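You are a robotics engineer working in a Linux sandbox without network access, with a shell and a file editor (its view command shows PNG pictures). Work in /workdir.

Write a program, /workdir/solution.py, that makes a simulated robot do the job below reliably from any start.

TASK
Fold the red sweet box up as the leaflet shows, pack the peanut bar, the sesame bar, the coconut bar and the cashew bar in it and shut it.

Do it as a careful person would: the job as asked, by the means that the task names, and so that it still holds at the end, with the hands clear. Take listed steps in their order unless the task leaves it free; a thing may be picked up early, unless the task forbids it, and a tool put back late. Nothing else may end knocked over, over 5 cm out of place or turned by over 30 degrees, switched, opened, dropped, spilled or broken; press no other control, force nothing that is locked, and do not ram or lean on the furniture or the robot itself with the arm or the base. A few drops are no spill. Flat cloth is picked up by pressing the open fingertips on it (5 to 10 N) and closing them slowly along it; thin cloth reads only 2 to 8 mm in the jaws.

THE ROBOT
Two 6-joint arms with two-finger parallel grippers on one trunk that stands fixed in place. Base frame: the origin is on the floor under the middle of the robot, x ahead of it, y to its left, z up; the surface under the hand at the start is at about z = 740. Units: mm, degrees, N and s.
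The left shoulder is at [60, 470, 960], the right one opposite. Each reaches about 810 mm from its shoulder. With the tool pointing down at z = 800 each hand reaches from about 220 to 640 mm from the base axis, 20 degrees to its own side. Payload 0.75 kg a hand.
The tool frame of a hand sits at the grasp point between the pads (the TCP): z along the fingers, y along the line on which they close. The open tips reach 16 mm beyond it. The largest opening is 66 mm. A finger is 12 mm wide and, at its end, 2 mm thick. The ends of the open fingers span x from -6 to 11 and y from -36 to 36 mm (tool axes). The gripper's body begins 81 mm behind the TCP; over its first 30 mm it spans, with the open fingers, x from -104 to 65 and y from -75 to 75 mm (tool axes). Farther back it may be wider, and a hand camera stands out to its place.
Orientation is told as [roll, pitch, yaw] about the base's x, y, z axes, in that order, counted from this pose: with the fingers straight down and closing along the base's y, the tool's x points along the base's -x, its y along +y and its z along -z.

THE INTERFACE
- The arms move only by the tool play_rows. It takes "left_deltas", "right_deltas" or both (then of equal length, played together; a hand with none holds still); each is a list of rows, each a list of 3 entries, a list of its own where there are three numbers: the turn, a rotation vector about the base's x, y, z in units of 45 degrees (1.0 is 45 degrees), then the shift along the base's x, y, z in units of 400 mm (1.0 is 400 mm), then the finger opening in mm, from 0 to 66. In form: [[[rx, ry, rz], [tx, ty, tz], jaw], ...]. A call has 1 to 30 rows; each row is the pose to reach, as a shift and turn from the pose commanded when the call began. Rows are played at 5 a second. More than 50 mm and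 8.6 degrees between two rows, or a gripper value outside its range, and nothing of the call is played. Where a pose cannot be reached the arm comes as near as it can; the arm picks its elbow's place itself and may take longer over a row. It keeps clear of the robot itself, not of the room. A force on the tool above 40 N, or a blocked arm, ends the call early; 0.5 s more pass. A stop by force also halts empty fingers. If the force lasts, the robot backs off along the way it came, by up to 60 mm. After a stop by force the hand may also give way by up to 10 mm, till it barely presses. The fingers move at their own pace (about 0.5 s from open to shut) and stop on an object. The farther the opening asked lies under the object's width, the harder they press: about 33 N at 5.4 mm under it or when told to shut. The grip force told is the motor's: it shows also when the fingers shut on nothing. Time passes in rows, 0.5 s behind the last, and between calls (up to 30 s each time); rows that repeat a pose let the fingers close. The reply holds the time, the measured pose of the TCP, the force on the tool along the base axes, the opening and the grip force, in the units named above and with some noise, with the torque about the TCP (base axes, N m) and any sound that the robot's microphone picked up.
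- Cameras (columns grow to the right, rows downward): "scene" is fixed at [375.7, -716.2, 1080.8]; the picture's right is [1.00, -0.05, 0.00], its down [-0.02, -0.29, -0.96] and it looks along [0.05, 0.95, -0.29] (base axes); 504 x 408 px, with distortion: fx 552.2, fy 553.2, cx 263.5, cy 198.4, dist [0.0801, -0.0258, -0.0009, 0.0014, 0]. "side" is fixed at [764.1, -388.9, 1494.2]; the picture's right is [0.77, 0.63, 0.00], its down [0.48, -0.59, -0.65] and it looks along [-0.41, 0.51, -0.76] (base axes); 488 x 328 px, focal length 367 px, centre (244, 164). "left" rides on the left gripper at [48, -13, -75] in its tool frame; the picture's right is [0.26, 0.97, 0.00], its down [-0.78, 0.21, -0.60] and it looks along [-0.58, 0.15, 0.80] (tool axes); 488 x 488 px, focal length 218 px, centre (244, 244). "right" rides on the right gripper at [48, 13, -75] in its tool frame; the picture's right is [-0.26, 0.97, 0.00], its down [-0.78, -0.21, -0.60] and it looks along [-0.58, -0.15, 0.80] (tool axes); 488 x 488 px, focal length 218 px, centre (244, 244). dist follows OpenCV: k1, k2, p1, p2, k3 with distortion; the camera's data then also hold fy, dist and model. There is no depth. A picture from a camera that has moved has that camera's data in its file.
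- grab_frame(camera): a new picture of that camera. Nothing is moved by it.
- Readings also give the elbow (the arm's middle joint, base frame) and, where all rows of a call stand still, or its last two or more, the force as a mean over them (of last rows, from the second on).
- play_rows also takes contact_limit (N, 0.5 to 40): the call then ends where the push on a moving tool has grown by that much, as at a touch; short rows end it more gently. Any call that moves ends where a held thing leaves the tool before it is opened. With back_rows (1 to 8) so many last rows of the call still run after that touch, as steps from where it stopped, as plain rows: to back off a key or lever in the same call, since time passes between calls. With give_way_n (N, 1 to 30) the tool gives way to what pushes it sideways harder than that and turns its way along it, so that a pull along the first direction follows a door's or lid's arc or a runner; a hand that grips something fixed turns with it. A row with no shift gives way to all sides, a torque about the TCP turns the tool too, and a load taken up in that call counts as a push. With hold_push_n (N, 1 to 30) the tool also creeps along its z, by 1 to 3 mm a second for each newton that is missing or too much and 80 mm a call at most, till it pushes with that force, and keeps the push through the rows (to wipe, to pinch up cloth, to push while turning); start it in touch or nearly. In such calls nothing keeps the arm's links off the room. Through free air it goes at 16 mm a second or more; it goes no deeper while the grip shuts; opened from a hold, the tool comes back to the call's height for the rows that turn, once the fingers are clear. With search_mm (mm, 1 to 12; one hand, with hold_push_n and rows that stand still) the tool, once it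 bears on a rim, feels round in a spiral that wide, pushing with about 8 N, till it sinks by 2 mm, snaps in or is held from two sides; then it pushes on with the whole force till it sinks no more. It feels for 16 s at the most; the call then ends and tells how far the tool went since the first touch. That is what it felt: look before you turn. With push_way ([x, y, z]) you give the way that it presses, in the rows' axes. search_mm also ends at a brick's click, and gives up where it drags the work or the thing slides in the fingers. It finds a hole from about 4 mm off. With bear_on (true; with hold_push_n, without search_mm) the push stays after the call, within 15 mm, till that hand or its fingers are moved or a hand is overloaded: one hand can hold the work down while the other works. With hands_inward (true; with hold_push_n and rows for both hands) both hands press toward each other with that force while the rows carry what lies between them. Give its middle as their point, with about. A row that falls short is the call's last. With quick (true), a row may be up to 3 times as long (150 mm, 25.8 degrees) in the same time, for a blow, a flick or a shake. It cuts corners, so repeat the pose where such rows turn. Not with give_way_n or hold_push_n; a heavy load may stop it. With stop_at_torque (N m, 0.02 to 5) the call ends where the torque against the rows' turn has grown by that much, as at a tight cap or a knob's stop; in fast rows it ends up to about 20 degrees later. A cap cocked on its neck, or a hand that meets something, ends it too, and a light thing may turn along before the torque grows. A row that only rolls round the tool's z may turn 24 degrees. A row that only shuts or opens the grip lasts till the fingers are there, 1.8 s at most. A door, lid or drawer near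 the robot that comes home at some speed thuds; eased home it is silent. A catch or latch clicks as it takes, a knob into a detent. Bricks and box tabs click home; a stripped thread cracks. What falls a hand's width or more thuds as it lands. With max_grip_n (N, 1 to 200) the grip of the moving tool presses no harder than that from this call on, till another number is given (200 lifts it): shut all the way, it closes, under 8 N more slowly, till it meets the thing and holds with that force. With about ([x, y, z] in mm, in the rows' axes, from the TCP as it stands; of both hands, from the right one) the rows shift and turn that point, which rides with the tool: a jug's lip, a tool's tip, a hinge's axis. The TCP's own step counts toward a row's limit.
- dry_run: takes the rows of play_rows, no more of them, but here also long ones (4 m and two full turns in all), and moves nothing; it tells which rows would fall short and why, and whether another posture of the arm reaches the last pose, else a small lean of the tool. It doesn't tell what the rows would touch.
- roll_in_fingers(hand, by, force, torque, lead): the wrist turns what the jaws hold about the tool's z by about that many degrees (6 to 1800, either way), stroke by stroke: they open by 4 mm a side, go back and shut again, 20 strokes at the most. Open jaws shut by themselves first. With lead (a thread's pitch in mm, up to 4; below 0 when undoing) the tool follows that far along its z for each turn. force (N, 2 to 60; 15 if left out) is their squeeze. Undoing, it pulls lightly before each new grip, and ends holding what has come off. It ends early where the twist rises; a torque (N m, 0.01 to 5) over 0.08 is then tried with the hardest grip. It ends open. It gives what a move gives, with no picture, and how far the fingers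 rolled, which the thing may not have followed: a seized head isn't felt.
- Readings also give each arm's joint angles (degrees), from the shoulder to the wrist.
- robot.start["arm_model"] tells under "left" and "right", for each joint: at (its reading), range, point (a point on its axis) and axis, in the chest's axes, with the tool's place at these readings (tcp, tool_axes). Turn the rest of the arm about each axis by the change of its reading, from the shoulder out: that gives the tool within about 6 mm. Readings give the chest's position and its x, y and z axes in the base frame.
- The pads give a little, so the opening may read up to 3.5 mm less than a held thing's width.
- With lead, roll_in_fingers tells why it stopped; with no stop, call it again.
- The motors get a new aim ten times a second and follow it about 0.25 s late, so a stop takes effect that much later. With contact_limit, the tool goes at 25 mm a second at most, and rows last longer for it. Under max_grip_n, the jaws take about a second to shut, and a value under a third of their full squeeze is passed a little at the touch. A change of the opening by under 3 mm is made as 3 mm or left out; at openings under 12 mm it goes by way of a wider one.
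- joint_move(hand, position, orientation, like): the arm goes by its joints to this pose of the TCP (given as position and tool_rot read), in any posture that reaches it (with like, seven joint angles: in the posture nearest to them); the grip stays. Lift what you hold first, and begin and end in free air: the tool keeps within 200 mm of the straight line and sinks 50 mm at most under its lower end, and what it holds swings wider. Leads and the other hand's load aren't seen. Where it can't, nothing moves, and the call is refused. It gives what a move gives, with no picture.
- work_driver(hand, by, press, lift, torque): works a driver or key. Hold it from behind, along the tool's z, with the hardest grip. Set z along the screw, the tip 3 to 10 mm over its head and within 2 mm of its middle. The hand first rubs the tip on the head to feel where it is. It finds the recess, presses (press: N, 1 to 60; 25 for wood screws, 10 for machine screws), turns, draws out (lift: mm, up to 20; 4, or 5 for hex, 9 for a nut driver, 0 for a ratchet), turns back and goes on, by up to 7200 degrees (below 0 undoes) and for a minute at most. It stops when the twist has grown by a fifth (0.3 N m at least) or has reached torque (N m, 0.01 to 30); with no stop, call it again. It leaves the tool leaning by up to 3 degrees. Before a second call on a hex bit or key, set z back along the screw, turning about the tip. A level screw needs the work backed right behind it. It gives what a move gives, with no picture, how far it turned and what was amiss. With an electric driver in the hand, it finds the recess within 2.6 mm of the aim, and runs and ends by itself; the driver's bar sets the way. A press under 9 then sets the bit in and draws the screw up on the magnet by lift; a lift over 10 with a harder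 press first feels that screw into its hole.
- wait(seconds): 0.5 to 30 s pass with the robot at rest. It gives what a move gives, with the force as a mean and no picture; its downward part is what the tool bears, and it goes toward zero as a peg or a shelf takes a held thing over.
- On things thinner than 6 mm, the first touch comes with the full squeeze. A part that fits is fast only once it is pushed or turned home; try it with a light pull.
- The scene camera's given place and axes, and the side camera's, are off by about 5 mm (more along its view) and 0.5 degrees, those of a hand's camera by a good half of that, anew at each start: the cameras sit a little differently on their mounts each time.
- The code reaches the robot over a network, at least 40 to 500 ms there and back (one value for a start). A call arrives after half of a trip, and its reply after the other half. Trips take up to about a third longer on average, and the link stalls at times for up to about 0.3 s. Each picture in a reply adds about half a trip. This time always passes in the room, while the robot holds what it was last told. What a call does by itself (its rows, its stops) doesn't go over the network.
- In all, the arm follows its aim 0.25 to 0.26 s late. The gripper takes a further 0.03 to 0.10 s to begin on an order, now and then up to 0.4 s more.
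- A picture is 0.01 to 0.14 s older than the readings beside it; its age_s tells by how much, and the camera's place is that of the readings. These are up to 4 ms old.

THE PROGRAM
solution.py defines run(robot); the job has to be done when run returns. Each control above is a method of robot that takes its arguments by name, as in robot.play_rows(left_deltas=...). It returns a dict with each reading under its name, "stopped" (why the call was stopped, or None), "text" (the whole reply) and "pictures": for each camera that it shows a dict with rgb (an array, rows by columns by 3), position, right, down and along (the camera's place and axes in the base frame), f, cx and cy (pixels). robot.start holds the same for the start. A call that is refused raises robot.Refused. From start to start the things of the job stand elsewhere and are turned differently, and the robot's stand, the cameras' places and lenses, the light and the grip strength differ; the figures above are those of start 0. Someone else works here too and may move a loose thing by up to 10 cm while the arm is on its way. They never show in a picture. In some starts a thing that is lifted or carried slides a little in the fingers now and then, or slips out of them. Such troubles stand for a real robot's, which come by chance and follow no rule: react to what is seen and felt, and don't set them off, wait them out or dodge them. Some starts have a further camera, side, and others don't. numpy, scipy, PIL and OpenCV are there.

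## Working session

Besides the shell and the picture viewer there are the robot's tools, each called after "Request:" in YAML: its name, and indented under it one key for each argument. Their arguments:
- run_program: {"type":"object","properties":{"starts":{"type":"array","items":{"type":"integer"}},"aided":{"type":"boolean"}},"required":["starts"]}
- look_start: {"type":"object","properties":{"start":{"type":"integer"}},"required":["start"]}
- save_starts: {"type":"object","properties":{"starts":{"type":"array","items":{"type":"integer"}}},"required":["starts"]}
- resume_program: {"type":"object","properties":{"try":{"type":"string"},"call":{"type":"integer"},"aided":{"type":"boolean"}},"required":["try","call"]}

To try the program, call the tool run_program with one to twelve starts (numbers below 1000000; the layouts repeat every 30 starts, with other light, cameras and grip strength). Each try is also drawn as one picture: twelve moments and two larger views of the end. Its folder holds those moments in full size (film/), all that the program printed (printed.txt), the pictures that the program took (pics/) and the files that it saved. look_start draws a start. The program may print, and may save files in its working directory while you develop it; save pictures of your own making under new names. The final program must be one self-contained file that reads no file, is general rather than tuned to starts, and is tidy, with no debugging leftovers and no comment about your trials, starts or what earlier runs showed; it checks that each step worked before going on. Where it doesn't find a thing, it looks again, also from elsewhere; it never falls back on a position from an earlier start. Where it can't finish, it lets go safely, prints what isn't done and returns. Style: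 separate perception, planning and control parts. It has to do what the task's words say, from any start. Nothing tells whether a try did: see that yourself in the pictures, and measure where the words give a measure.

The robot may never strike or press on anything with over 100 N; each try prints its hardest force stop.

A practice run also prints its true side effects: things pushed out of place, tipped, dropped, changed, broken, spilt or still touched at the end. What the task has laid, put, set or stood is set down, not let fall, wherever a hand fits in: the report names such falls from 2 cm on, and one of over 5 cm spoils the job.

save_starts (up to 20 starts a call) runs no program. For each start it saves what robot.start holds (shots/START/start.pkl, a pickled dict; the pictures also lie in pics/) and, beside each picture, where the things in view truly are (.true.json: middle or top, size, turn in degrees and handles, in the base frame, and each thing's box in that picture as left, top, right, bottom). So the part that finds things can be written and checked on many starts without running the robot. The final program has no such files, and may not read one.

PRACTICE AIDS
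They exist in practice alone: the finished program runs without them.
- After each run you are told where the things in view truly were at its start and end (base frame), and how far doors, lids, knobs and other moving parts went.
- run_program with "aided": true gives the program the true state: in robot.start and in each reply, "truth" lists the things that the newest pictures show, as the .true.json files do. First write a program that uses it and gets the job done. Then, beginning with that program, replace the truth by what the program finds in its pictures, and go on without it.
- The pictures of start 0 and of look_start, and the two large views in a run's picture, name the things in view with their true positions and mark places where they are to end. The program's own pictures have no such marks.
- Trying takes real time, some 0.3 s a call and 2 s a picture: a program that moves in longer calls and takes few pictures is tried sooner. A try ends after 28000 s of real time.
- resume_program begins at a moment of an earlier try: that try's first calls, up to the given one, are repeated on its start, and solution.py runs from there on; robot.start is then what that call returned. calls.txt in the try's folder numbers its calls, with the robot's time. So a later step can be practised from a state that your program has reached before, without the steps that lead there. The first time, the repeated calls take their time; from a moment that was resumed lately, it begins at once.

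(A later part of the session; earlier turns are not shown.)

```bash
class Folds(Moves):
    """The actions on the box.  Card springs back, so each crease is bent too far and held for a while.

    From the front wall on, the box lies with its front to the left hand and its lid to the right hand.
    """

    def drag(self, place):
        """Slide the flat blank towards a place under two fingertips, turning it by 50 degrees at most."""
        box = self.box
        path = [step for step in slide_path(box, place) if abs(step.yaw - box.yaw) <= 50]
        middle, paths = (box.yaw + path[-1].yaw) / 2, {}
        for hand, s in SIGN.items():
            u, v = 30 + s * 70 * sind(middle), s * 70 * cosd(middle)
            self.press(hand, u, v, tilt=30, force=7)
            spots = [step.at(u, v, CARD + 1) for step in (box, *path)]
            paths[hand] = [self.rig.goal(hand).but(at=b, push=3 * unit(b - a + 1e-6) - 7 * UP) for a, b in zip(spots, spots[1:])]
        self.rig.move(paths, 12, free=False)
        self.world.assume(path[-1])
        self.let_go()

    def carry(self, place):
        """Take the box by its right side and slide it to a place."""
        path = [self.box, *slide_path(self.box, place)]
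        grip = self.handy("right", lambda k: on_panel(path[int(k)], "right side", 0, -124, CARD / 2, leaning(90, -90)),
                          0, len(path) - 1)
        self.pinch("right", grip(0))
        self.follow("right", [grip(k).shifted(2 * UP) for k in range(1, len(path))], step=15)
        self.world.assume(path[-1])
        self.leave("right", jaw=30)

    def break_edges(self, more):
        """Push on the blank's side edges with the pads and roll the sides a little way off the table."""
        box = self.box
        hands = [hand for hand in HANDS if box[hand + " side"] < 7]

        def grip(s, reach, angle, tilt, force, lift):
            inward, up = vec(0, -s * cosd(angle), -sind(angle)), vec(0, -s * sind(angle), cosd(angle))
            return Pose(box.at(0, s * 101.5, 0.8) - box.R @ inward * reach, box.R @ leaning(tilt, s * 90), 66,
                        pad(s, 66), box.R @ (inward * force + up * lift))

        def through(*stages, **options):
            self.rig.move({hand: [grip(SIGN[hand], *stage) for stage in stages] for hand in hands}, **options)

        if len(hands) == 1:
            self.press(OTHER[hands[0]], 0, -SIGN[hands[0]] * 30, tilt=30, force=22)
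        for hand in hands:
            self.approach(hand, grip(SIGN[hand], 52, 0, 8, 0, 0).shifted(8 * UP))
        force = 14 + 2 * more
        through((47, 0, 5, 0, 0), step=3, within=0.6)
        through((46, 0, 4, 0, -3), (41, 0, 4, 6, -3), (41, 0, 2, force, -1), (41, 8, -4, force, 2), (41, 16, -7, force, 3),
                (41, 25, -9, force - 1, 3), (41, 31, -10, force - 2, 3), step=3, free=False)
        self.dwell()
        through((43, 26, -8, 0, 0), (62, 22, 5, 0, 0), step=6)
        self.suppose({hand + " side": 11 for hand in hands})
        self.let_go()

    def raise_side(self, hand, more):
        """Put one fingertip under the side's raised edge and push the side over."""
        s, side, to = SIGN[hand], hand + " side", 142 + 5 * more
        self.press(OTHER[hand], 0, -s * 10, tilt=30)
        box = self.box
        outward = s * box.R[:, 1]
        poses = [scooping(box, side, (0, s * 142.7), outward, a, np.interp(a, (14, 45, 80), (6, 7, 11)), 7.5 * np.sqrt(a / to))
                 for a in [box[side], *angles(box[side], to)]]
        under = poses[0].but(push=(0, 0, 0))
        under = under.shifted(-min(5, under.at[2] - TABLE - 3) * UP)
        self.approach(hand, under.shifted(12 * outward), back=20, within=0.7)
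        self.follow(hand, [under] + poses, step=4)
        self.dwell()
        self.follow(hand, [pose.but(push=(0, 0, 0)) for pose in poses[::-1] if pose.at[2] > TABLE + 12][:11], step=12)
        self.suppose({side: 87, hand + " front ear": -15, hand + " back ear": -15})
        self.leave(hand)
        self.leave(OTHER[hand])

    def swing(self, hand, panel, grip, to, opening=26.0, step=6.0):
        """Pinch a panel, bend it to this angle and bring it back to where it will stay; grip(angle) gives the pose."""
        start, stays = self.box[panel], 0.63 * (to - 10)
        self.pinch(hand, grip(start), opening)
        self.follow(hand, [grip(a) for a in angles(start, to)], step)
        self.dwell()
        self.follow(hand, [grip(a) for a in angles(to, stays)], step)
        self.suppose({panel: stays})
        self.leave(hand, jaw=opening - 2)

    def fold_ears(self, hand, more):
        s = SIGN[hand]
        for end, ear in ((-1, hand + " front ear"), (1, hand + " back ear")):
            if self.box[ear] < 62:
                self.press(OTHER[hand], 0, -s * 32, tilt=33)
                box, R = self.box, leaning(90, s * 90) @ turn((0, 0, 90 - 90 * end))
                self.swing(hand, ear, lambda a: on_panel(box.folded({ear: a}), ear, end * 91, s * 123, CARD / 2, R,
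                                                         push=1.5 * sind(a) * UP), 136 + 4 * more)
        self.leave(OTHER[hand])

    def tip_base(self, more):
        """Hold the front wall down and tip the base up by its right side, so that the front's edge leaves the table."""
        self.press("left", -88, 0)
        box, by = self.box, 33 + 4 * more
        pivot, axis = box.pivots[INDEX["front"]], -box.hinges[INDEX["front"]]
        grip = on_panel(box, "right side", 25, -122, CARD / 2, leaning(90, -90))
        grip = grip.turned(grip.at, -axis * by / 2)
        self.pinch("right", grip)
        poses = [grip.turned(pivot, axis * a).but(push=UP * 2 * a / by) for a in np.linspace(0, by, 6)]
        self.follow("right", poses)
        self.dwell()
        self.leave("left", back=60)
        self.follow("right", poses[::-1])
        self.suppose({"front": 16})
        self.leave("right", jaw=30)

    def crease_inner_wall(self, more):
        """Scoop the inner wall up, pinch it and bend it in while its crease is pressed on the table."""
        self.press("right", 88, 0, tilt=38, force=20)
        box = self.box
        along, curl = box.R[:, 0], max(0, box.curl)
        lifted = max(box["front"], 47 - curl)

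        def state(front, curl):
            return box.folded({"front": front, "top": 0, "inner": curl})

        def grip(front, curl, push=(0, 0, 0)):
            return on_panel(state(front, curl), "inner", -121, 0, CARD / 2, leaning(90, 180, 90), push=push)

        def under(front, depth, jaw=30):
            R = grip(lifted, curl).R
            return Pose(state(front, curl).at(-148.5, 0, 0, "inner") + depth * R[:, 2], R, jaw, pad(-np.sign(R[2, 1]), jaw))

        if lifted > box["front"] + 8:
            first = under(box["front"], 10)
            first = first.shifted(-min(4, first.at[2] - TABLE - 3) * UP)
            self.approach("left", first.shifted(-16 * along), back=20)
            share = lifted - box["front"]
            self.follow("left", [first, under(lifted - 0.9 * share, 13), under(lifted - 0.4 * share, 22)]
                        + [under(lifted, 27.5, jaw) for jaw in (30, 20, 10, 3)] + [grip(lifted, curl)] * 3, step=5)
        else:
            self.pinch("left", grip(lifted, curl), 30)
        stages = (25, 25, 5, 4), (4, 48, 9, 5), (2, 80, 11, 4), (2, 124 + 4 * more, 11, 3)
        self.follow("left", [grip(f, c, -down * UP - out * along) for f, c, down, out in stages if c > curl], step=5)
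        self.dwell()
        self.follow("left", [grip(20, 100, -4 * UP), grip(48, 76, 4 * along - 2 * UP)], step=5)
        self.dwell(4)
        self.follow("left", [grip(26, 72)])
        self.suppose({"front": 24, "top": 20, "inner": 48})
        self.leave("left", jaw=30)

    def raise_front(self, more):
        """Push the front wall up against the ears with one fingertip."""
        self.press("right", 5, 0, force=22)
        box = self.box
        along = box.R[:, 0]

        def under(front, depth):
            return hooking(box, box.folded({"front": front}).at(-103.7 + depth, 0, 0, "front"), 180, 45, 66,
                           push=-UP * max(0, front - 45) / 12)

        first, force = under(box["front"], 8).shifted(-3 * UP), 3 * along
        self.approach("left", first.shifted(-18 * along), back=20)
        self.follow("left", [first], step=5)
        for front in (45, 60, 75, 87 + 2 * more):
            force = self.drive("left", under(front, 10), along, force + along)
        self.dwell()
        self.follow("left", [under(70, 10), under(45, 10).shifted(-5 * along)], step=8)
        self.suppose({"front": 53})
        self.leave("left")

    def roll_inner_wall(self):
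        """Hold the front wall upright with one fingertip and roll the inner wall down with the other."""
        self.press("right", 46, 25, tilt=38, force=22)
        box = self.box
        along, start = box.R[:, 0], min(box.curl, 130)

        def state(front, curl):
            top = np.interp(curl, (60, 110, 180), (18, 28, 68))
            return box.folded({"front": front, "top": top, "inner": curl - top})

        def under(front, tilt):
            return hooking(box, state(front, start).at(-89.7, 40, 0, "front"), 180, tilt, 66, push=-2 * UP)

        def grip(curl, steeper=0):
            folded, deeper = state(np.interp(curl, (130, 175), (86, 90)), curl), np.interp(curl, (110, 160), (0, 7))
            outside = folded.at(-89.7 + deeper, 40, 0, "front")
            span = (folded.at(-130.4 - deeper, 40, 0, "inner") - outside) @ box.R
            return hooking(box, outside, 180, np.clip(np.arctan2(span[2], span[0]) / DEG + steeper, 0, 62), np.linalg.norm(span))

        first, force = under(box["front"], 46), 2 * along
        self.approach("left", first.shifted(-8 * along), back=20)
        self.follow("left", [first], step=4)
        for front, tilt in ((65, 48), (78, 53), (86, 57)):
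            if front > box["front"] or front == 86:
                force = self.drive("left", under(front, tilt), along, force + along)
        force = force - 2 * UP
        self.follow("left", [grip(start, 4).but(push=force)] * 3)
        for curl, forward, up in ((start + 8, -1, -1), (92, -1, -1), (104, -1, -1), (116, 0, -1), (130, 0, -1),
                                  (145, 1, -1), (160, 1, 0), (170, 1, 0), (179.5, 0, 1)):
            if curl >= start + 8:
                force = self.drive("left", grip(curl), [along, UP], force + forward * along + up * UP)
        self.follow("left", [self.rig.goal("left").but(jaw=0)] * 4)
        self.suppose({"front": 90, "top": 58, "inner": 120})

    def lock_front(self, more):
        """Double the front wall over the ears, and press its top down until the tabs click into the base."""
        rig = self.rig
        self.roll_inner_wall()
        grip = rig.goal("left")
        grip = grip.but(at=rig.pose("left", grip.point).at, push=-8 * UP)
        self.follow("left", [grip])
        self.leave("right")
        self.look()
        box = self.box
        top = Pose(box.at(-55.5, -58, 48.5), box.R @ leaning(28, -80, 180))
        self.approach("right", top.shifted(6 * UP), via=box.R @ vec(80, 0, 15))
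        rig.clicked = False
        for on_top, in_grip in ((4, 8), (10, 10), (16, 14), (20, 17), (23, 20), (26, 23))[:5 + bool(more)]:
            heard = rig.clicked
            rig.move({"right": top.but(push=-on_top * UP), "left": grip.but(push=-in_grip * UP)}, 3, free=False)
            self.dwell(1.5)
            if heard:
                break
        self.suppose({"front": 89, "top": 86, "inner": 93})
        rig.move({"right": [top.shifted(shift) for shift in (4 * UP, 14 * UP, box.R @ vec(90, 0, 25))]}, 20)
        self.leave("left", jaw=30, back=50)

    def raise_back(self, more):
        """Tip the box to get a finger under the flap, then pull the lid up by it so that the back wall bends."""
        box = self.box
        along, flat = box.R[:, 0], box.at(251.2, 0, 0, "flap")[2] < TABLE + 15

        def grip(back, lid, pull=0, lag=0):
            pose = on_panel(box.folded({"back": back, "lid": lid, "flap": -lag}), "flap", 231, -35, CARD / 2, leaning(90, 0, 90))
            return pose.but(push=-pull * pose.R[:, 2])

        def under(back, lid, depth, tilt, jaw=44):
            pose = hooking(box, box.folded({"back": back, "lid": lid}).at(251.2, -35, 0, "flap"), 0, tilt, jaw)
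            return pose.backed(-depth)

        if flat:
            wall = Pose(box.at(-59.2, 0, 22), box.R @ leaning(0, 180, 90))
            self.pinch("left", wall, 30)
            self.follow("left", [wall.turned(box.at(-64, 0, 0), -box.R[:, 1] * a).but(push=-2 * UP) for a in (3, 6.5 + more)])
        else:
            self.press("left", 10, 45, tilt=27, force=22)
        first = hooking(box, box.at(240, -35, 6), 0, 44, 66) if flat else under(box["back"], box["lid"], 14, 44, 66).shifted(-8 * UP)
        self.approach("right", first.shifted(26 * along), back=20)
        self.follow("right", [first, first.shifted(10 * UP)], step=8)
        if flat:
            self.leave("left", jaw=30)
            self.press("left", 10, 45, tilt=27, force=22)
        back = max(23, box["back"] + 5)
        self.follow("right", [under(*stage) for stage in ((9, 7, 16, 48, 56), (16, 10, 19, 54)) if stage[0] > box["back"] + 5]
                    + [under(back, 13, 20, 54, jaw) for jaw in (44, 30, 18, 8)] + [grip(back, 13)] * 3, step=8)
        self.follow("right", [grip(*stage) for stage in ((38, 16, 6, 6), (54, 19, 8, 12), (72, 20, 8, 16), (86, 19, 7, 18))], step=12)
        self.dwell()
        self.follow("right", [grip(70, 14, 0, 8), grip(50, 9)], step=15)
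        self.suppose({"back": 47, "lid": 6})
        self.leave("right", jaw=30)

    def fold_wing(self, side, more):
        self.press("left", 10, 45, tilt=27, force=22)
        box, s, wing = self.box, SIGN[side], side + " wing"
        grip = self.handy("right", lambda a: on_panel(box.folded({wing: a}), wing, 190, s * 120, CARD / 2,
                                                      leaning(90, s * 10, s * 10 + 90)), box[wing], 118)
        self.swing("right", wing, grip, 118 + 3 * more, 24)

    def double_wing(self, side, more):
        """Squeeze a wing nearly flat on the lid, so that it stays square to it."""
        self.press("left", 10, 45, tilt=27, force=22)
        box, wing, to = self.box, side + " wing", min(176, 165 + 5 * more)
        grip = self.handy("right", lambda a: straddling(box, side, a), box[wing], to)
        across = box.R[:, 1]
        force = -3 * SIGN[side] * across
        self.approach("right", grip(box[wing] - 20), back=35)
        for angle in (110, 135, 152, to):
            force = self.drive("right", grip(angle), across, force, most=12)
        self.dwell()
        self.follow("right", [grip(120), grip(85)], step=8)
        self.suppose({wing: 95})
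        self.leave("right", jaw=56)

    def hold_front(self):
        self.press("left", -59, 40, 45, tilt=48, force=20, toward=self.box.yaw + 180, yaw=self.box.yaw + 90)

    def fold_flap(self, more):
        self.hold_front()
        box, to = self.box, 105 + 4 * more
        self.swing("right", "flap", lambda a: on_panel(box.folded({"back": box["back"] - 7 * a / to, "flap": a}), "flap",
                                                       229, -30, CARD / 2, leaning(90, 0, 90)), to, 28, step=10)
        self.suppose({"back": box["back"] - 6})
        self.leave("left")

    def lid_grip(self, box, lid):
        """The right hand astride the lid's hinge, its fingertips on the upright back wall and on the lid."""
        folded = box.folded({"back": 89, "lid": lid})
        on_lid = folded.at(150.4, -15, 0, "lid")
        span = (on_lid - folded.at(92.4, -15, 0, "back")) @ box.R
        return hooking(box, on_lid, 0, np.arctan2(span[2], -span[0]) / DEG, np.linalg.norm(span), upper=True)

    def lower_lid(self):
        """Push the back wall upright by the lid, and bring the lid half down; the right hand keeps it there."""
        self.hold_front()
        box = self.box
        along, outside = box.R[:, 0], -box.axes[INDEX["lid"]][:, 2]

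        def touch(back, lid, reach, tilt, jaw=0):
            return hooking(box, box.folded({"back": back, "lid": lid}).at(103.4 + reach, -15, 0, "lid"), 0, tilt, jaw, upper=True)

        stages = [(60, 8, 82, 68), (82, 12, 66, 58), (88, 28, 54, 52, 20), (88, 44, 48, 48, 45)]
        slope = box["back"] + box["lid"]
        reach, tilt = (np.interp(slope, (50, 68, 94, 116), values) for values in ((88, 82, 66, 54), (76, 68, 58, 52)))
        self.approach("right", touch(box["back"], box["lid"], reach, tilt).shifted(10 * outside), back=40)
        self.follow("right", [touch(*stage).shifted(2 * along * (stage[0] < 88)) for stage in stages if sum(stage[:2]) > slope + 8]
                    + [self.lid_grip(box, 56)], step=10)
        self.suppose({"back": 90, "lid": 53})
        self.dwell(4)
        self.leave("left", back=60)

    def shut_lid(self, more):
        """Bend the flap in with the left fingertip while the lid comes down, then press the lid home."""
        rig = self.rig
        self.lower_lid()
        self.look(("lid", "flap"))
        box = self.box
        along, fold = box.R[:, 0], 110 + 4 * more

        def guide(lid, flap, reach, force):
            folded = box.folded({"back": 90, "lid": lid, "flap": flap})
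            return Pose(folded.at(218.9 + reach, 0, -1, "flap"), box.R @ leaning(48, 180, 90),
                        push=-force * folded.axes[INDEX["lid"]][:, 0])

        lid, flap = box["back"] + box["lid"] - 90, box["flap"]
        self.approach("left", guide(lid, flap, 22, 0).shifted(-6 * box.axes[INDEX["flap"]][:, 2]), back=35)
        for left, right in (((lid, flap + 15, 22, 3), 56), ((lid, 90, 23, 5), 56), ((58, fold, 24, 7), 60),
                            ((67, fold + 2, 24, 7), 69), ((73, fold + 2, 23, 7), 76), ((78, fold - 3, 19, 6), 82),
                            ((79, fold - 6, 15, 3), 86)):
            rig.move({"left": guide(*left), "right": self.lid_grip(box, right).but(push=-left[3] * along)}, 5, 4, free=False)
        rig.move({"left": [guide(79, fold - 9, 14, 0), guide(79, fold - 9, 14, 0).backed(35)], "right": self.lid_grip(box, 87)},
                 10, free=False)
        self.suppose({"back": 90, "lid": 82, "flap": 95})
        top = Pose(box.at(-44, 0, 68), box.R @ leaning(40, 180, 90))
        rig.move({"left": [rig.goal("left").shifted(15 * UP), top]}, 15)
        for height in (58, 52, 47, 43):
            top = top.but(at=box.at(-44, 0, height))
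            rig.move({"left": top.but(push=-3 * UP), "right": self.lid_grip(box, 89)}, 4, free=False)
            if rig.pose("left").at[2] > top.at[2] + 10:
                raise Trouble("the lid does not go down")
        self.drive("left", top, UP, -3 * UP, most=12)
        self.dwell()
        self.suppose({"back": 90, "lid": 90, "flap": 89})
        self.leave("right", jaw=min(66, rig.goal("right").jaw + 6))
        self.leave("left")


E
cat > src/70_job.py <<'E'
class Skills(Folds):
    """Adds the handling of the bars, which are soft and are gripped lightly."""

    def hover(self, name, goal):
        """Bring a hand over a bar and see it from there; returns the grasp and where the bar is."""
        bar = self.bars.pop(name)
        try:
            for _ in range(3):
                hands = sorted(HANDS, key=lambda hand: -SIGN[hand] * (bar.p[1] - self.box.p[1]))
                grasp = next(filter(None, (best_grasp(self.world, hand, bar, goal, self.room()) for hand in hands)), None)
                if not grasp:
                    raise Trouble(f"no hand can take the {name}")
                self.bars[name] = bar
                self.travel(grasp.hand, grasp.taking(bar).shifted(45 * UP), within=4)
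                del self.bars[name]
                found = find_bar([self.rig.view(grasp.hand), self.rig.view("scene")], name, bar)
                if not found:
                    raise Trouble(f"the {name} is not where it was")
                if found.off(bar) < 15:
                    return grasp, Bar(*found.p, bar.yaw + wrap(found.yaw - bar.yaw, 180))
                bar = found
            raise Trouble(f"the {name} does not lie still")
        finally:
            self.bars[name] = bar

    def has_bar(self, hand):
        return abs(self.rig.arms[hand].gap - BAR[1]) < 6

    def lay_down(self, hand, pose):
        self.rig.move({hand: pose.shifted(3 * UP)}, 20, within=1.2)
        self.follow(hand, [pose.but(push=-3 * UP)], step=3)
        opened = pose.but(jaw=BAR[1] + 7, load=None)
        self.rig.move({hand: [opened] * 3 + [opened.shifted(60 * UP)]}, 20, max_grip_n=200)

    def move_bar(self, name, goal):
        """Take a bar and lay it down; goal() tells where, as the box is then seen."""
        rig = self.rig
        grasp, bar = self.hover(name, goal())
        hand, take, held = grasp.hand, grasp.taking(bar), grasp.holding(bar)
        rig.move({hand: [take.shifted(18 * UP), take]}, 15, within=2)
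        if rig.pose(hand).at[2] > take.at[2] + 5:
            raise Trouble(f"the fingers do not get down beside the {name}")
        rig.move({hand: [take.but(jaw=0)] * 7}, free=False, max_grip_n=5)
        if not self.has_bar(hand):
            raise Trouble(f"the fingers missed the {name}")
        del self.bars[name]
        above = UP * (56 if goal().p[2] > TABLE else 28)
        try:
            rig.move({hand: held.shifted(26 * UP)}, 15)
            self.travel(hand, grasp.laying(goal()).shifted(above), within=4)
        except Trouble:
            if self.has_bar(hand):
                self.travel(hand, held.shifted(26 * UP))
                self.lay_down(hand, held)
            raise
        if not self.has_bar(hand):
            raise Trouble(f"the {name} slipped from the fingers")
        views = [rig.view(hand), rig.view("scene")]
        carried = Bar(*rig.pose(hand).at - grasp.HEIGHT * UP, goal().yaw)
        found = find_bar(views[:1], name, carried, 0.25)
        slid = carried.R[:, 0] * (carried.R[:, 0] @ (found.p - carried.p) if found and found.off(carried) < 30 else 0)
        self.world.update(views, [])
        place = grasp.laying(goal()).shifted(-slid)
        if place.shifted(above).off(rig.goal(hand)) > 6:
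            self.travel(hand, place.shifted(above), within=4)
        self.lay_down(hand, place)
        self.bars[name] = goal()

    def park(self, name, area):
        """Lay a bar on bare table outside the work area."""
        others = [bar.outline()[:, :2] for other, bar in self.bars.items() if other != name]
        bar = self.bars[name]
        hand = "left" if bar.p[1] > self.box.p[1] else "right"
        for spot in parking_spots(bar, (area, self.cluttered, np.vstack([area[:1], *others])), (24, 12, 36)):
            if best_grasp(self.world, hand, bar, spot, self.room()):
                return self.move_bar(name, lambda: spot)
        raise Trouble(f"there is no room to put the {name} aside")


# ======================================================================= the job

class Job:
    """The steps in their order, each looked at before the next one."""

    SLOTS = (62, -62, 21, -21)

    def __init__(self, robot):
        self.skills = Skills(Rig(robot))
        self.places, self.to_do = [], ["fold the box", "pack the four bars", "shut the lid"]

    @property
    def box(self):
        return self.skills.box

    def attempt(self, action, *arguments):
        """Run an action; if it goes wrong, let go.  Tells whether it ran to its end."""
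        try:
            action(*arguments)
            return True
        except Trouble as trouble:
            print(f"Trouble in {action.__name__}: {trouble}")
            self.skills.let_go()
            return False

    def achieve(self, least, action, *arguments, watch=()):
        """Repeat an action, a little more strongly each time, until the creases are seen at these angles or more."""
        def short():
            return [name for name, angle in least.items() if self.box[name] < angle]

        creases, more = [*least, *watch], 0
        for _ in range(5):
            if not short() or more > 2:
                break
            self.make_ready()
            more += self.attempt(action, *arguments, more)
            self.skills.look(creases)
            if short():
                self.skills.look(creases, thorough=True)
        if short():
            raise Trouble("these creases do not stay folded: " + ", ".join(short()))

    def make_ready(self):
        """Get the bars out of the way and the box to its place, also when someone has moved either."""
        skills, place = self.skills, self.places[0]
        for _ in range(14):
            box = self.box
            area = work_area(box, self.places)
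            near = cKDTree(area)
            in_the_way = [name for name, bar in skills.bars.items() if box["back"] < 25
                          and near.query(bar.outline()[:, :2])[0].min() < 11]
            off = np.abs(np.r_[box.p[:2] - place[:2], wrap(box.yaw - place[2])])
            if in_the_way:
                skills.let_go()
                if not self.attempt(skills.park, in_the_way[0], area):
                    skills.survey()
            elif (off > ((20, 40, 8) if box["right side"] > 60 else (12, 30, 5))).any():
                skills.let_go()
                self.attempt(skills.carry if box["right side"] > 60 else skills.drag, place)
            else:
                return
            skills.look()
        raise Trouble("the box cannot be brought to a place where it can be folded")

    def fold(self):
        skills, y = self.skills, max(self.box.p[1] + 40, -85)
        self.places = [vec(338, y, 0), vec(398, y, -83)]
        self.achieve({"left side": 7, "right side": 7}, skills.break_edges)
        for hand in ("right", "left"):
            self.achieve({hand + " side": 78}, skills.raise_side, hand, watch=(hand + " front ear", hand + " back ear"))
        for hand in HANDS:
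            self.achieve({hand + " front ear": 62, hand + " back ear": 62}, skills.fold_ears, hand)
        del self.places[0]
        self.achieve({"front": 7}, skills.tip_base)
        self.achieve({"inner": 30}, skills.crease_inner_wall, watch=("front",))
        self.achieve({"front": 42}, skills.raise_front, watch=("inner",))
        self.achieve({"front": 82}, skills.lock_front, watch=("top", "inner"))
        for name, angle in (("front", 89.3), ("top", 86), ("inner", 93), ("left side", 89), ("right side", 89),
                            ("left front ear", 89.5), ("right front ear", 89.5)):
            skills.world.expect(name, angle, 1)
        self.achieve({"back": 32}, skills.raise_back, watch=("lid", "flap"))
        for side in HANDS:
            self.achieve({side + " wing": 50}, skills.fold_wing, side, watch=("back", "lid"))
            self.achieve({side + " wing": 88}, skills.double_wing, side, watch=("back", "lid"))
        self.achieve({"flap": 48}, skills.fold_flap, watch=("back", "lid"))

    def packed(self):
        """The bars that were last seen inside the box, with their places across it."""
        spots = {name: self.box.local(self.skills.bars[name].p) for name in self.skills.seen}
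        return {name: v for name, (u, v, w) in spots.items() if abs(u) < 45 and abs(v) < 88 and w < 25}

    def pack(self):
        skills = self.skills
        for _ in range(12):
            packed = self.packed()
            loose = [name for name in HUES if name not in packed]
            if not loose:
                return
            if loose[0] not in skills.bars:
                skills.survey()
                if loose[0] not in skills.bars:
                    raise Trouble(f"the {loose[0]} is not to be seen")
                continue
            self.make_ready()
            v = max(self.SLOTS, key=lambda slot: min([30] + [abs(slot - other) for other in packed.values()]))
            moved = self.attempt(skills.move_bar, loose[0], lambda: Bar(*self.box.at(1.6, v, CARD), self.box.yaw))
            skills.look(("back", "lid"))
            if not moved or not set(self.packed()) >= {loose[0], *packed}:
                skills.survey()
        raise Trouble("not all bars could be laid in the box")

    def run(self):
        self.skills.get_bearings()
        for part in (self.fold, self.pack, self.shut):
            part()
            del self.to_do[0]

    def shut(self):
        self.achieve({"back": 83, "lid": 83}, self.skills.shut_lid)


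def run(robot):
    rig = Rig(robot)
    place = find_blank([rig.view(name, robot.start["pictures"][name]) for name in ("scene", *HANDS)])
    job = Job(Mirror(robot) if place and place[1] > 0 else robot)
    try:
        job.run()
        print("The box is folded, packed and shut.")
    except Trouble as trouble:
        print(f"Giving up, because {trouble}. Not done: {', '.join(job.to_do)}.")
        try:
            job.skills.let_go()
        except Trouble as further:
            print(f"A hand could not draw back: {further}")
E
sed -i 's/def scooping(box, hand, panel,/def scooping(box, panel,/' src/40_planning.py; cat src/[0-8]*.py > tmp/all.py; python3 -m py_compile tmp/all.py; wc -l tmp/all.py
```

```text
2103 tmp/all.py
```

```bash
cd /workdir && ls -la . src dev | head -120 && wc -l src/*.py && cat build.sh
```

```text
.:
total 172
drwxr-xr-x 10 agent agent   4096 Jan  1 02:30 .
drwxr-xr-x 22 root  root    4096 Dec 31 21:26 ..
drwxr-xr-x  2 agent agent   4096 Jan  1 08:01 __pycache__
-rwxr-xr-x  1 agent agent    472 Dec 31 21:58 build.sh
drwxr-xr-x  4 agent agent   4096 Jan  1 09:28 dev
-rw-r--r--  1 agent agent    844 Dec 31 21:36 mont.py
-rwxr-xr-x  1 agent agent    185 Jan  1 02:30 o.sh
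drwxr-xr-x  2 agent agent   4096 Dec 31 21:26 pics
drwxr-xr-x 48 agent agent   4096 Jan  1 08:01 runs
drwxr-xr-x 42 agent agent   4096 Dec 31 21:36 shots
-rw-r--r--  1 agent agent 120070 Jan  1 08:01 solution.py
drwxr-xr-x  2 agent agent   4096 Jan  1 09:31 src
drwxr-xr-x  3 agent agent   4096 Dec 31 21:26 start0
drwxr-xr-x  3 agent agent   4096 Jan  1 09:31 tmp

dev:
total 384
drwxr-xr-x  4 agent agent 4096 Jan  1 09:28 .
drwxr-xr-x 10 agent agent 4096 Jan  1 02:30 ..
-rw-r--r--  1 agent agent 1144 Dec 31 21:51 an1.py
-rw-r--r--  1 agent agent 1147 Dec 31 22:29 an10.py
-rw-r--r--  1 agent agent  771 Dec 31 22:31 an11.py
-rw-r--r--  1 agent agent  724 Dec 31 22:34 an12.py
-rw-r--r--  1 agent agent  741 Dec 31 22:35 an13.py
-rw-r--r--  1 agent agent 1212 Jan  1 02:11 an14.py
-rw-r--r--  1 agent agent 1005 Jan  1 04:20 an15.py
-rw-r--r--  1 agent agent  848 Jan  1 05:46 an16.py
-rw-r--r--  1 agent agent 1815 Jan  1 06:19 an17.py
-rw-r--r--  1 agent agent  380 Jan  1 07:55 an18.py
-rw-r--r--  1 agent agent  638 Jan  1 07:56 an19.py
-rw-r--r--  1 agent agent 1973 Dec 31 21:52 an2.py
-rw-r--r--  1 agent agent 1621 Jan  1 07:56 an20.py
-rw-r--r--  1 agent agent  752 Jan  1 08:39 an21.py
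-rw-r--r--  1 agent agent  722 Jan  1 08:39 an22.py
-rw-r--r--  1 agent agent 1220 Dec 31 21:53 an3.py
-rw-r--r--  1 agent agent 2723 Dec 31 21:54 an4.py
-rw-r--r--  1 agent agent  934 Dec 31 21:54 an5.py
-rw-r--r--  1 agent agent 1176 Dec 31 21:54 an6.py
-rw-r--r--  1 agent agent  716 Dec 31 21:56 an7.py
-rw-r--r--  1 agent agent  594 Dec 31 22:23 an8.py
-rw-r--r--  1 agent agent  608 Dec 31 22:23 an9.py
-rw-r--r--  1 agent agent 3709 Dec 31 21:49 base.py
-rw-r--r--  1 agent agent 6743 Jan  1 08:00 dbg.py
-rw-r--r--  1 agent agent  552 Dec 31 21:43 e1.py
-rw-r--r--  1 agent agent 1160 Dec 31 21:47 e2.py
-rw-r--r--  1 agent agent 1250 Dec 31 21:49 e3.py
-rw-r--r--  1 agent agent 1690 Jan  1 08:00 fake.py
-rw-r--r--  1 agent agent 1314 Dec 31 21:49 kin.py
-rw-r--r--  1 agent agent  288 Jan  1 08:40 m1.py
-rw-r--r--  1 agent agent  671 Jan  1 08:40 m2.py
-rw-r--r--  1 agent agent 1621 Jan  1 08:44 m3.py
-rw-r--r--  1 agent agent 7260 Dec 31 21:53 model.py
-rw-r--r--  1 agent agent 4274 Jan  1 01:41 old_skills.py
-rw-r--r--  1 agent agent 2227 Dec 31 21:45 ortho.py
-rw-r--r--  1 agent agent  822 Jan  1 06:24 ortho2.py
-rw-r--r--  1 agent agent 1561 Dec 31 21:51 plot.py
-rw-r--r--  1 agent agent 1840 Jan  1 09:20 render.py
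-rw-r--r--  1 agent agent  990 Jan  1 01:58 see.py
drwxr-xr-x  2 agent agent 4096 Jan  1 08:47 src_v1
drwxr-xr-x  2 agent agent 4096 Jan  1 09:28 src_v2
-rw-r--r--  1 agent agent  981 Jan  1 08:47 t1.py
-rw-r--r--  1 agent agent  215 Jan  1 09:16 t2.py
-rw-r--r--  1 agent agent 1620 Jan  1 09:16 t3.py
-rw-r--r--  1 agent agent  731 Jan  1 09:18 t4.py
-rw-r--r--  1 agent agent 2120 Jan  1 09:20 t5.py
-rw-r--r--  1 agent agent 2103 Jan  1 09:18 util.py
-rw-r--r--  1 agent agent 1382 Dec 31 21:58 x1.py
-rw-r--r--  1 agent agent  464 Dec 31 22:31 x10.py
-rw-r--r--  1 agent agent  867 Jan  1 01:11 x11.py
-rw-r--r--  1 agent agent  978 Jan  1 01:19 x12.py
-rw-r--r--  1 agent agent 1192 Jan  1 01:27 x13.py
-rw-r--r--  1 agent agent 1160 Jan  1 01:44 x14.py
-rw-r--r--  1 agent agent 1521 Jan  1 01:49 x15.py
-rw-r--r--  1 agent agent 1700 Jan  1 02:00 x16.py
-rw-r--r--  1 agent agent 3030 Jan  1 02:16 x17.py
-rw-r--r--  1 agent agent 1575 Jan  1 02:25 x18.py
-rw-r--r--  1 agent agent 4547 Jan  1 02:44 x19.py
-rw-r--r--  1 agent agent 1590 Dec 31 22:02 x2.py
-rw-r--r--  1 agent agent 3990 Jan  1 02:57 x20.py
-rw-r--r--  1 agent agent 4550 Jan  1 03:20 x21.py
-rw-r--r--  1 agent agent 4994 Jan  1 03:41 x22.py
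-rw-r--r--  1 agent agent 5191 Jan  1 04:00 x23.py
-rw-r--r--  1 agent agent 4855 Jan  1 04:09 x24.py
-rw-r--r--  1 agent agent 5066 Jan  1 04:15 x25.py
-rw-r--r--  1 agent agent 5295 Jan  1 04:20 x26.py
-rw-r--r--  1 agent agent 8396 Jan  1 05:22 x27.py
-rw-r--r--  1 agent agent 8061 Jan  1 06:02 x28.py
-rw-r--r--  1 agent agent 4834 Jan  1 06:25 x29.py
-rw-r--r--  1 agent agent 1386 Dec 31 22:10 x3.py
-rw-r--r--  1 agent agent 5877 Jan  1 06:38 x30.py
-rw-r--r--  1 agent agent 7770 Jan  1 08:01 x31.py
-rw-r--r--  1 agent agent 1184 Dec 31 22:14 x4.py
-rw-r--r--  1 agent agent 1628 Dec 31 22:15 x5.py
-rw-r--r--  1 agent agent 1096 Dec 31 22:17 x6.py
-rw-r--r--  1 agent agent  567 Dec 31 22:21 x7.py
-rw-r--r--  1 agent agent 1350 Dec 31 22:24 x8.py
-rw-r--r--  1 agent agent 1411 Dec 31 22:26 x9.py

src:
total 124
drwxr-xr-x  2 agent agent  4096 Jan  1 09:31 .
drwxr-xr-x 10 agent agent  4096 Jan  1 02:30 ..
-rw-r--r--  1 agent agent  2035 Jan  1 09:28 00_head.py
-rw-r--r--  1 agent agent 10724 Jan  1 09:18 10_models.py
-rw-r--r--  1 agent agent 25722 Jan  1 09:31 20_perception.py
-rw-r--r--  1 agent agent 14902 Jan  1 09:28 30_control.py
-rw-r--r--  1 agent agent 11300 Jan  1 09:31 40_planning.py
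-rw-r--r--  1 agent agent  9072 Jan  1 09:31 50_skills.py
-rw-r--r--  1 agent agent 18932 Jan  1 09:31 60_folds.py
-rw-r--r--  1 agent agent 10012 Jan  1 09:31 70_job.py
    80 src/00_head.py
   248 src/10_models.py
   491 src/20_perception.py
   308 src/30_control.py
   233 src/40_planning.py
   179 src/50_skills.py
   351 src/60_folds.py
   213 src/70_job.py
  2103 total
#!/bin/bash
# build.sh experiment.py [checkpoint]
cd /workdir
{ cat src/[0-8]*.py dev/dbg.py; if [ -n "$2" ]; then python3 -c "import base64;print('import base64\nCK=base64.b64decode(%r)'%base64.b64encode(open('$2','rb').read()))"; else echo "CK=None"; fi; cat $1; cat <<'F'
def run(robot):
    rig=restore(robot,CK) if CK else Rig(Spy(robot))
    try: experiment(rig)
    except Exception: log(traceback.format_exc())
F
} > solution.py; python3 -m py_compile solution.py
```

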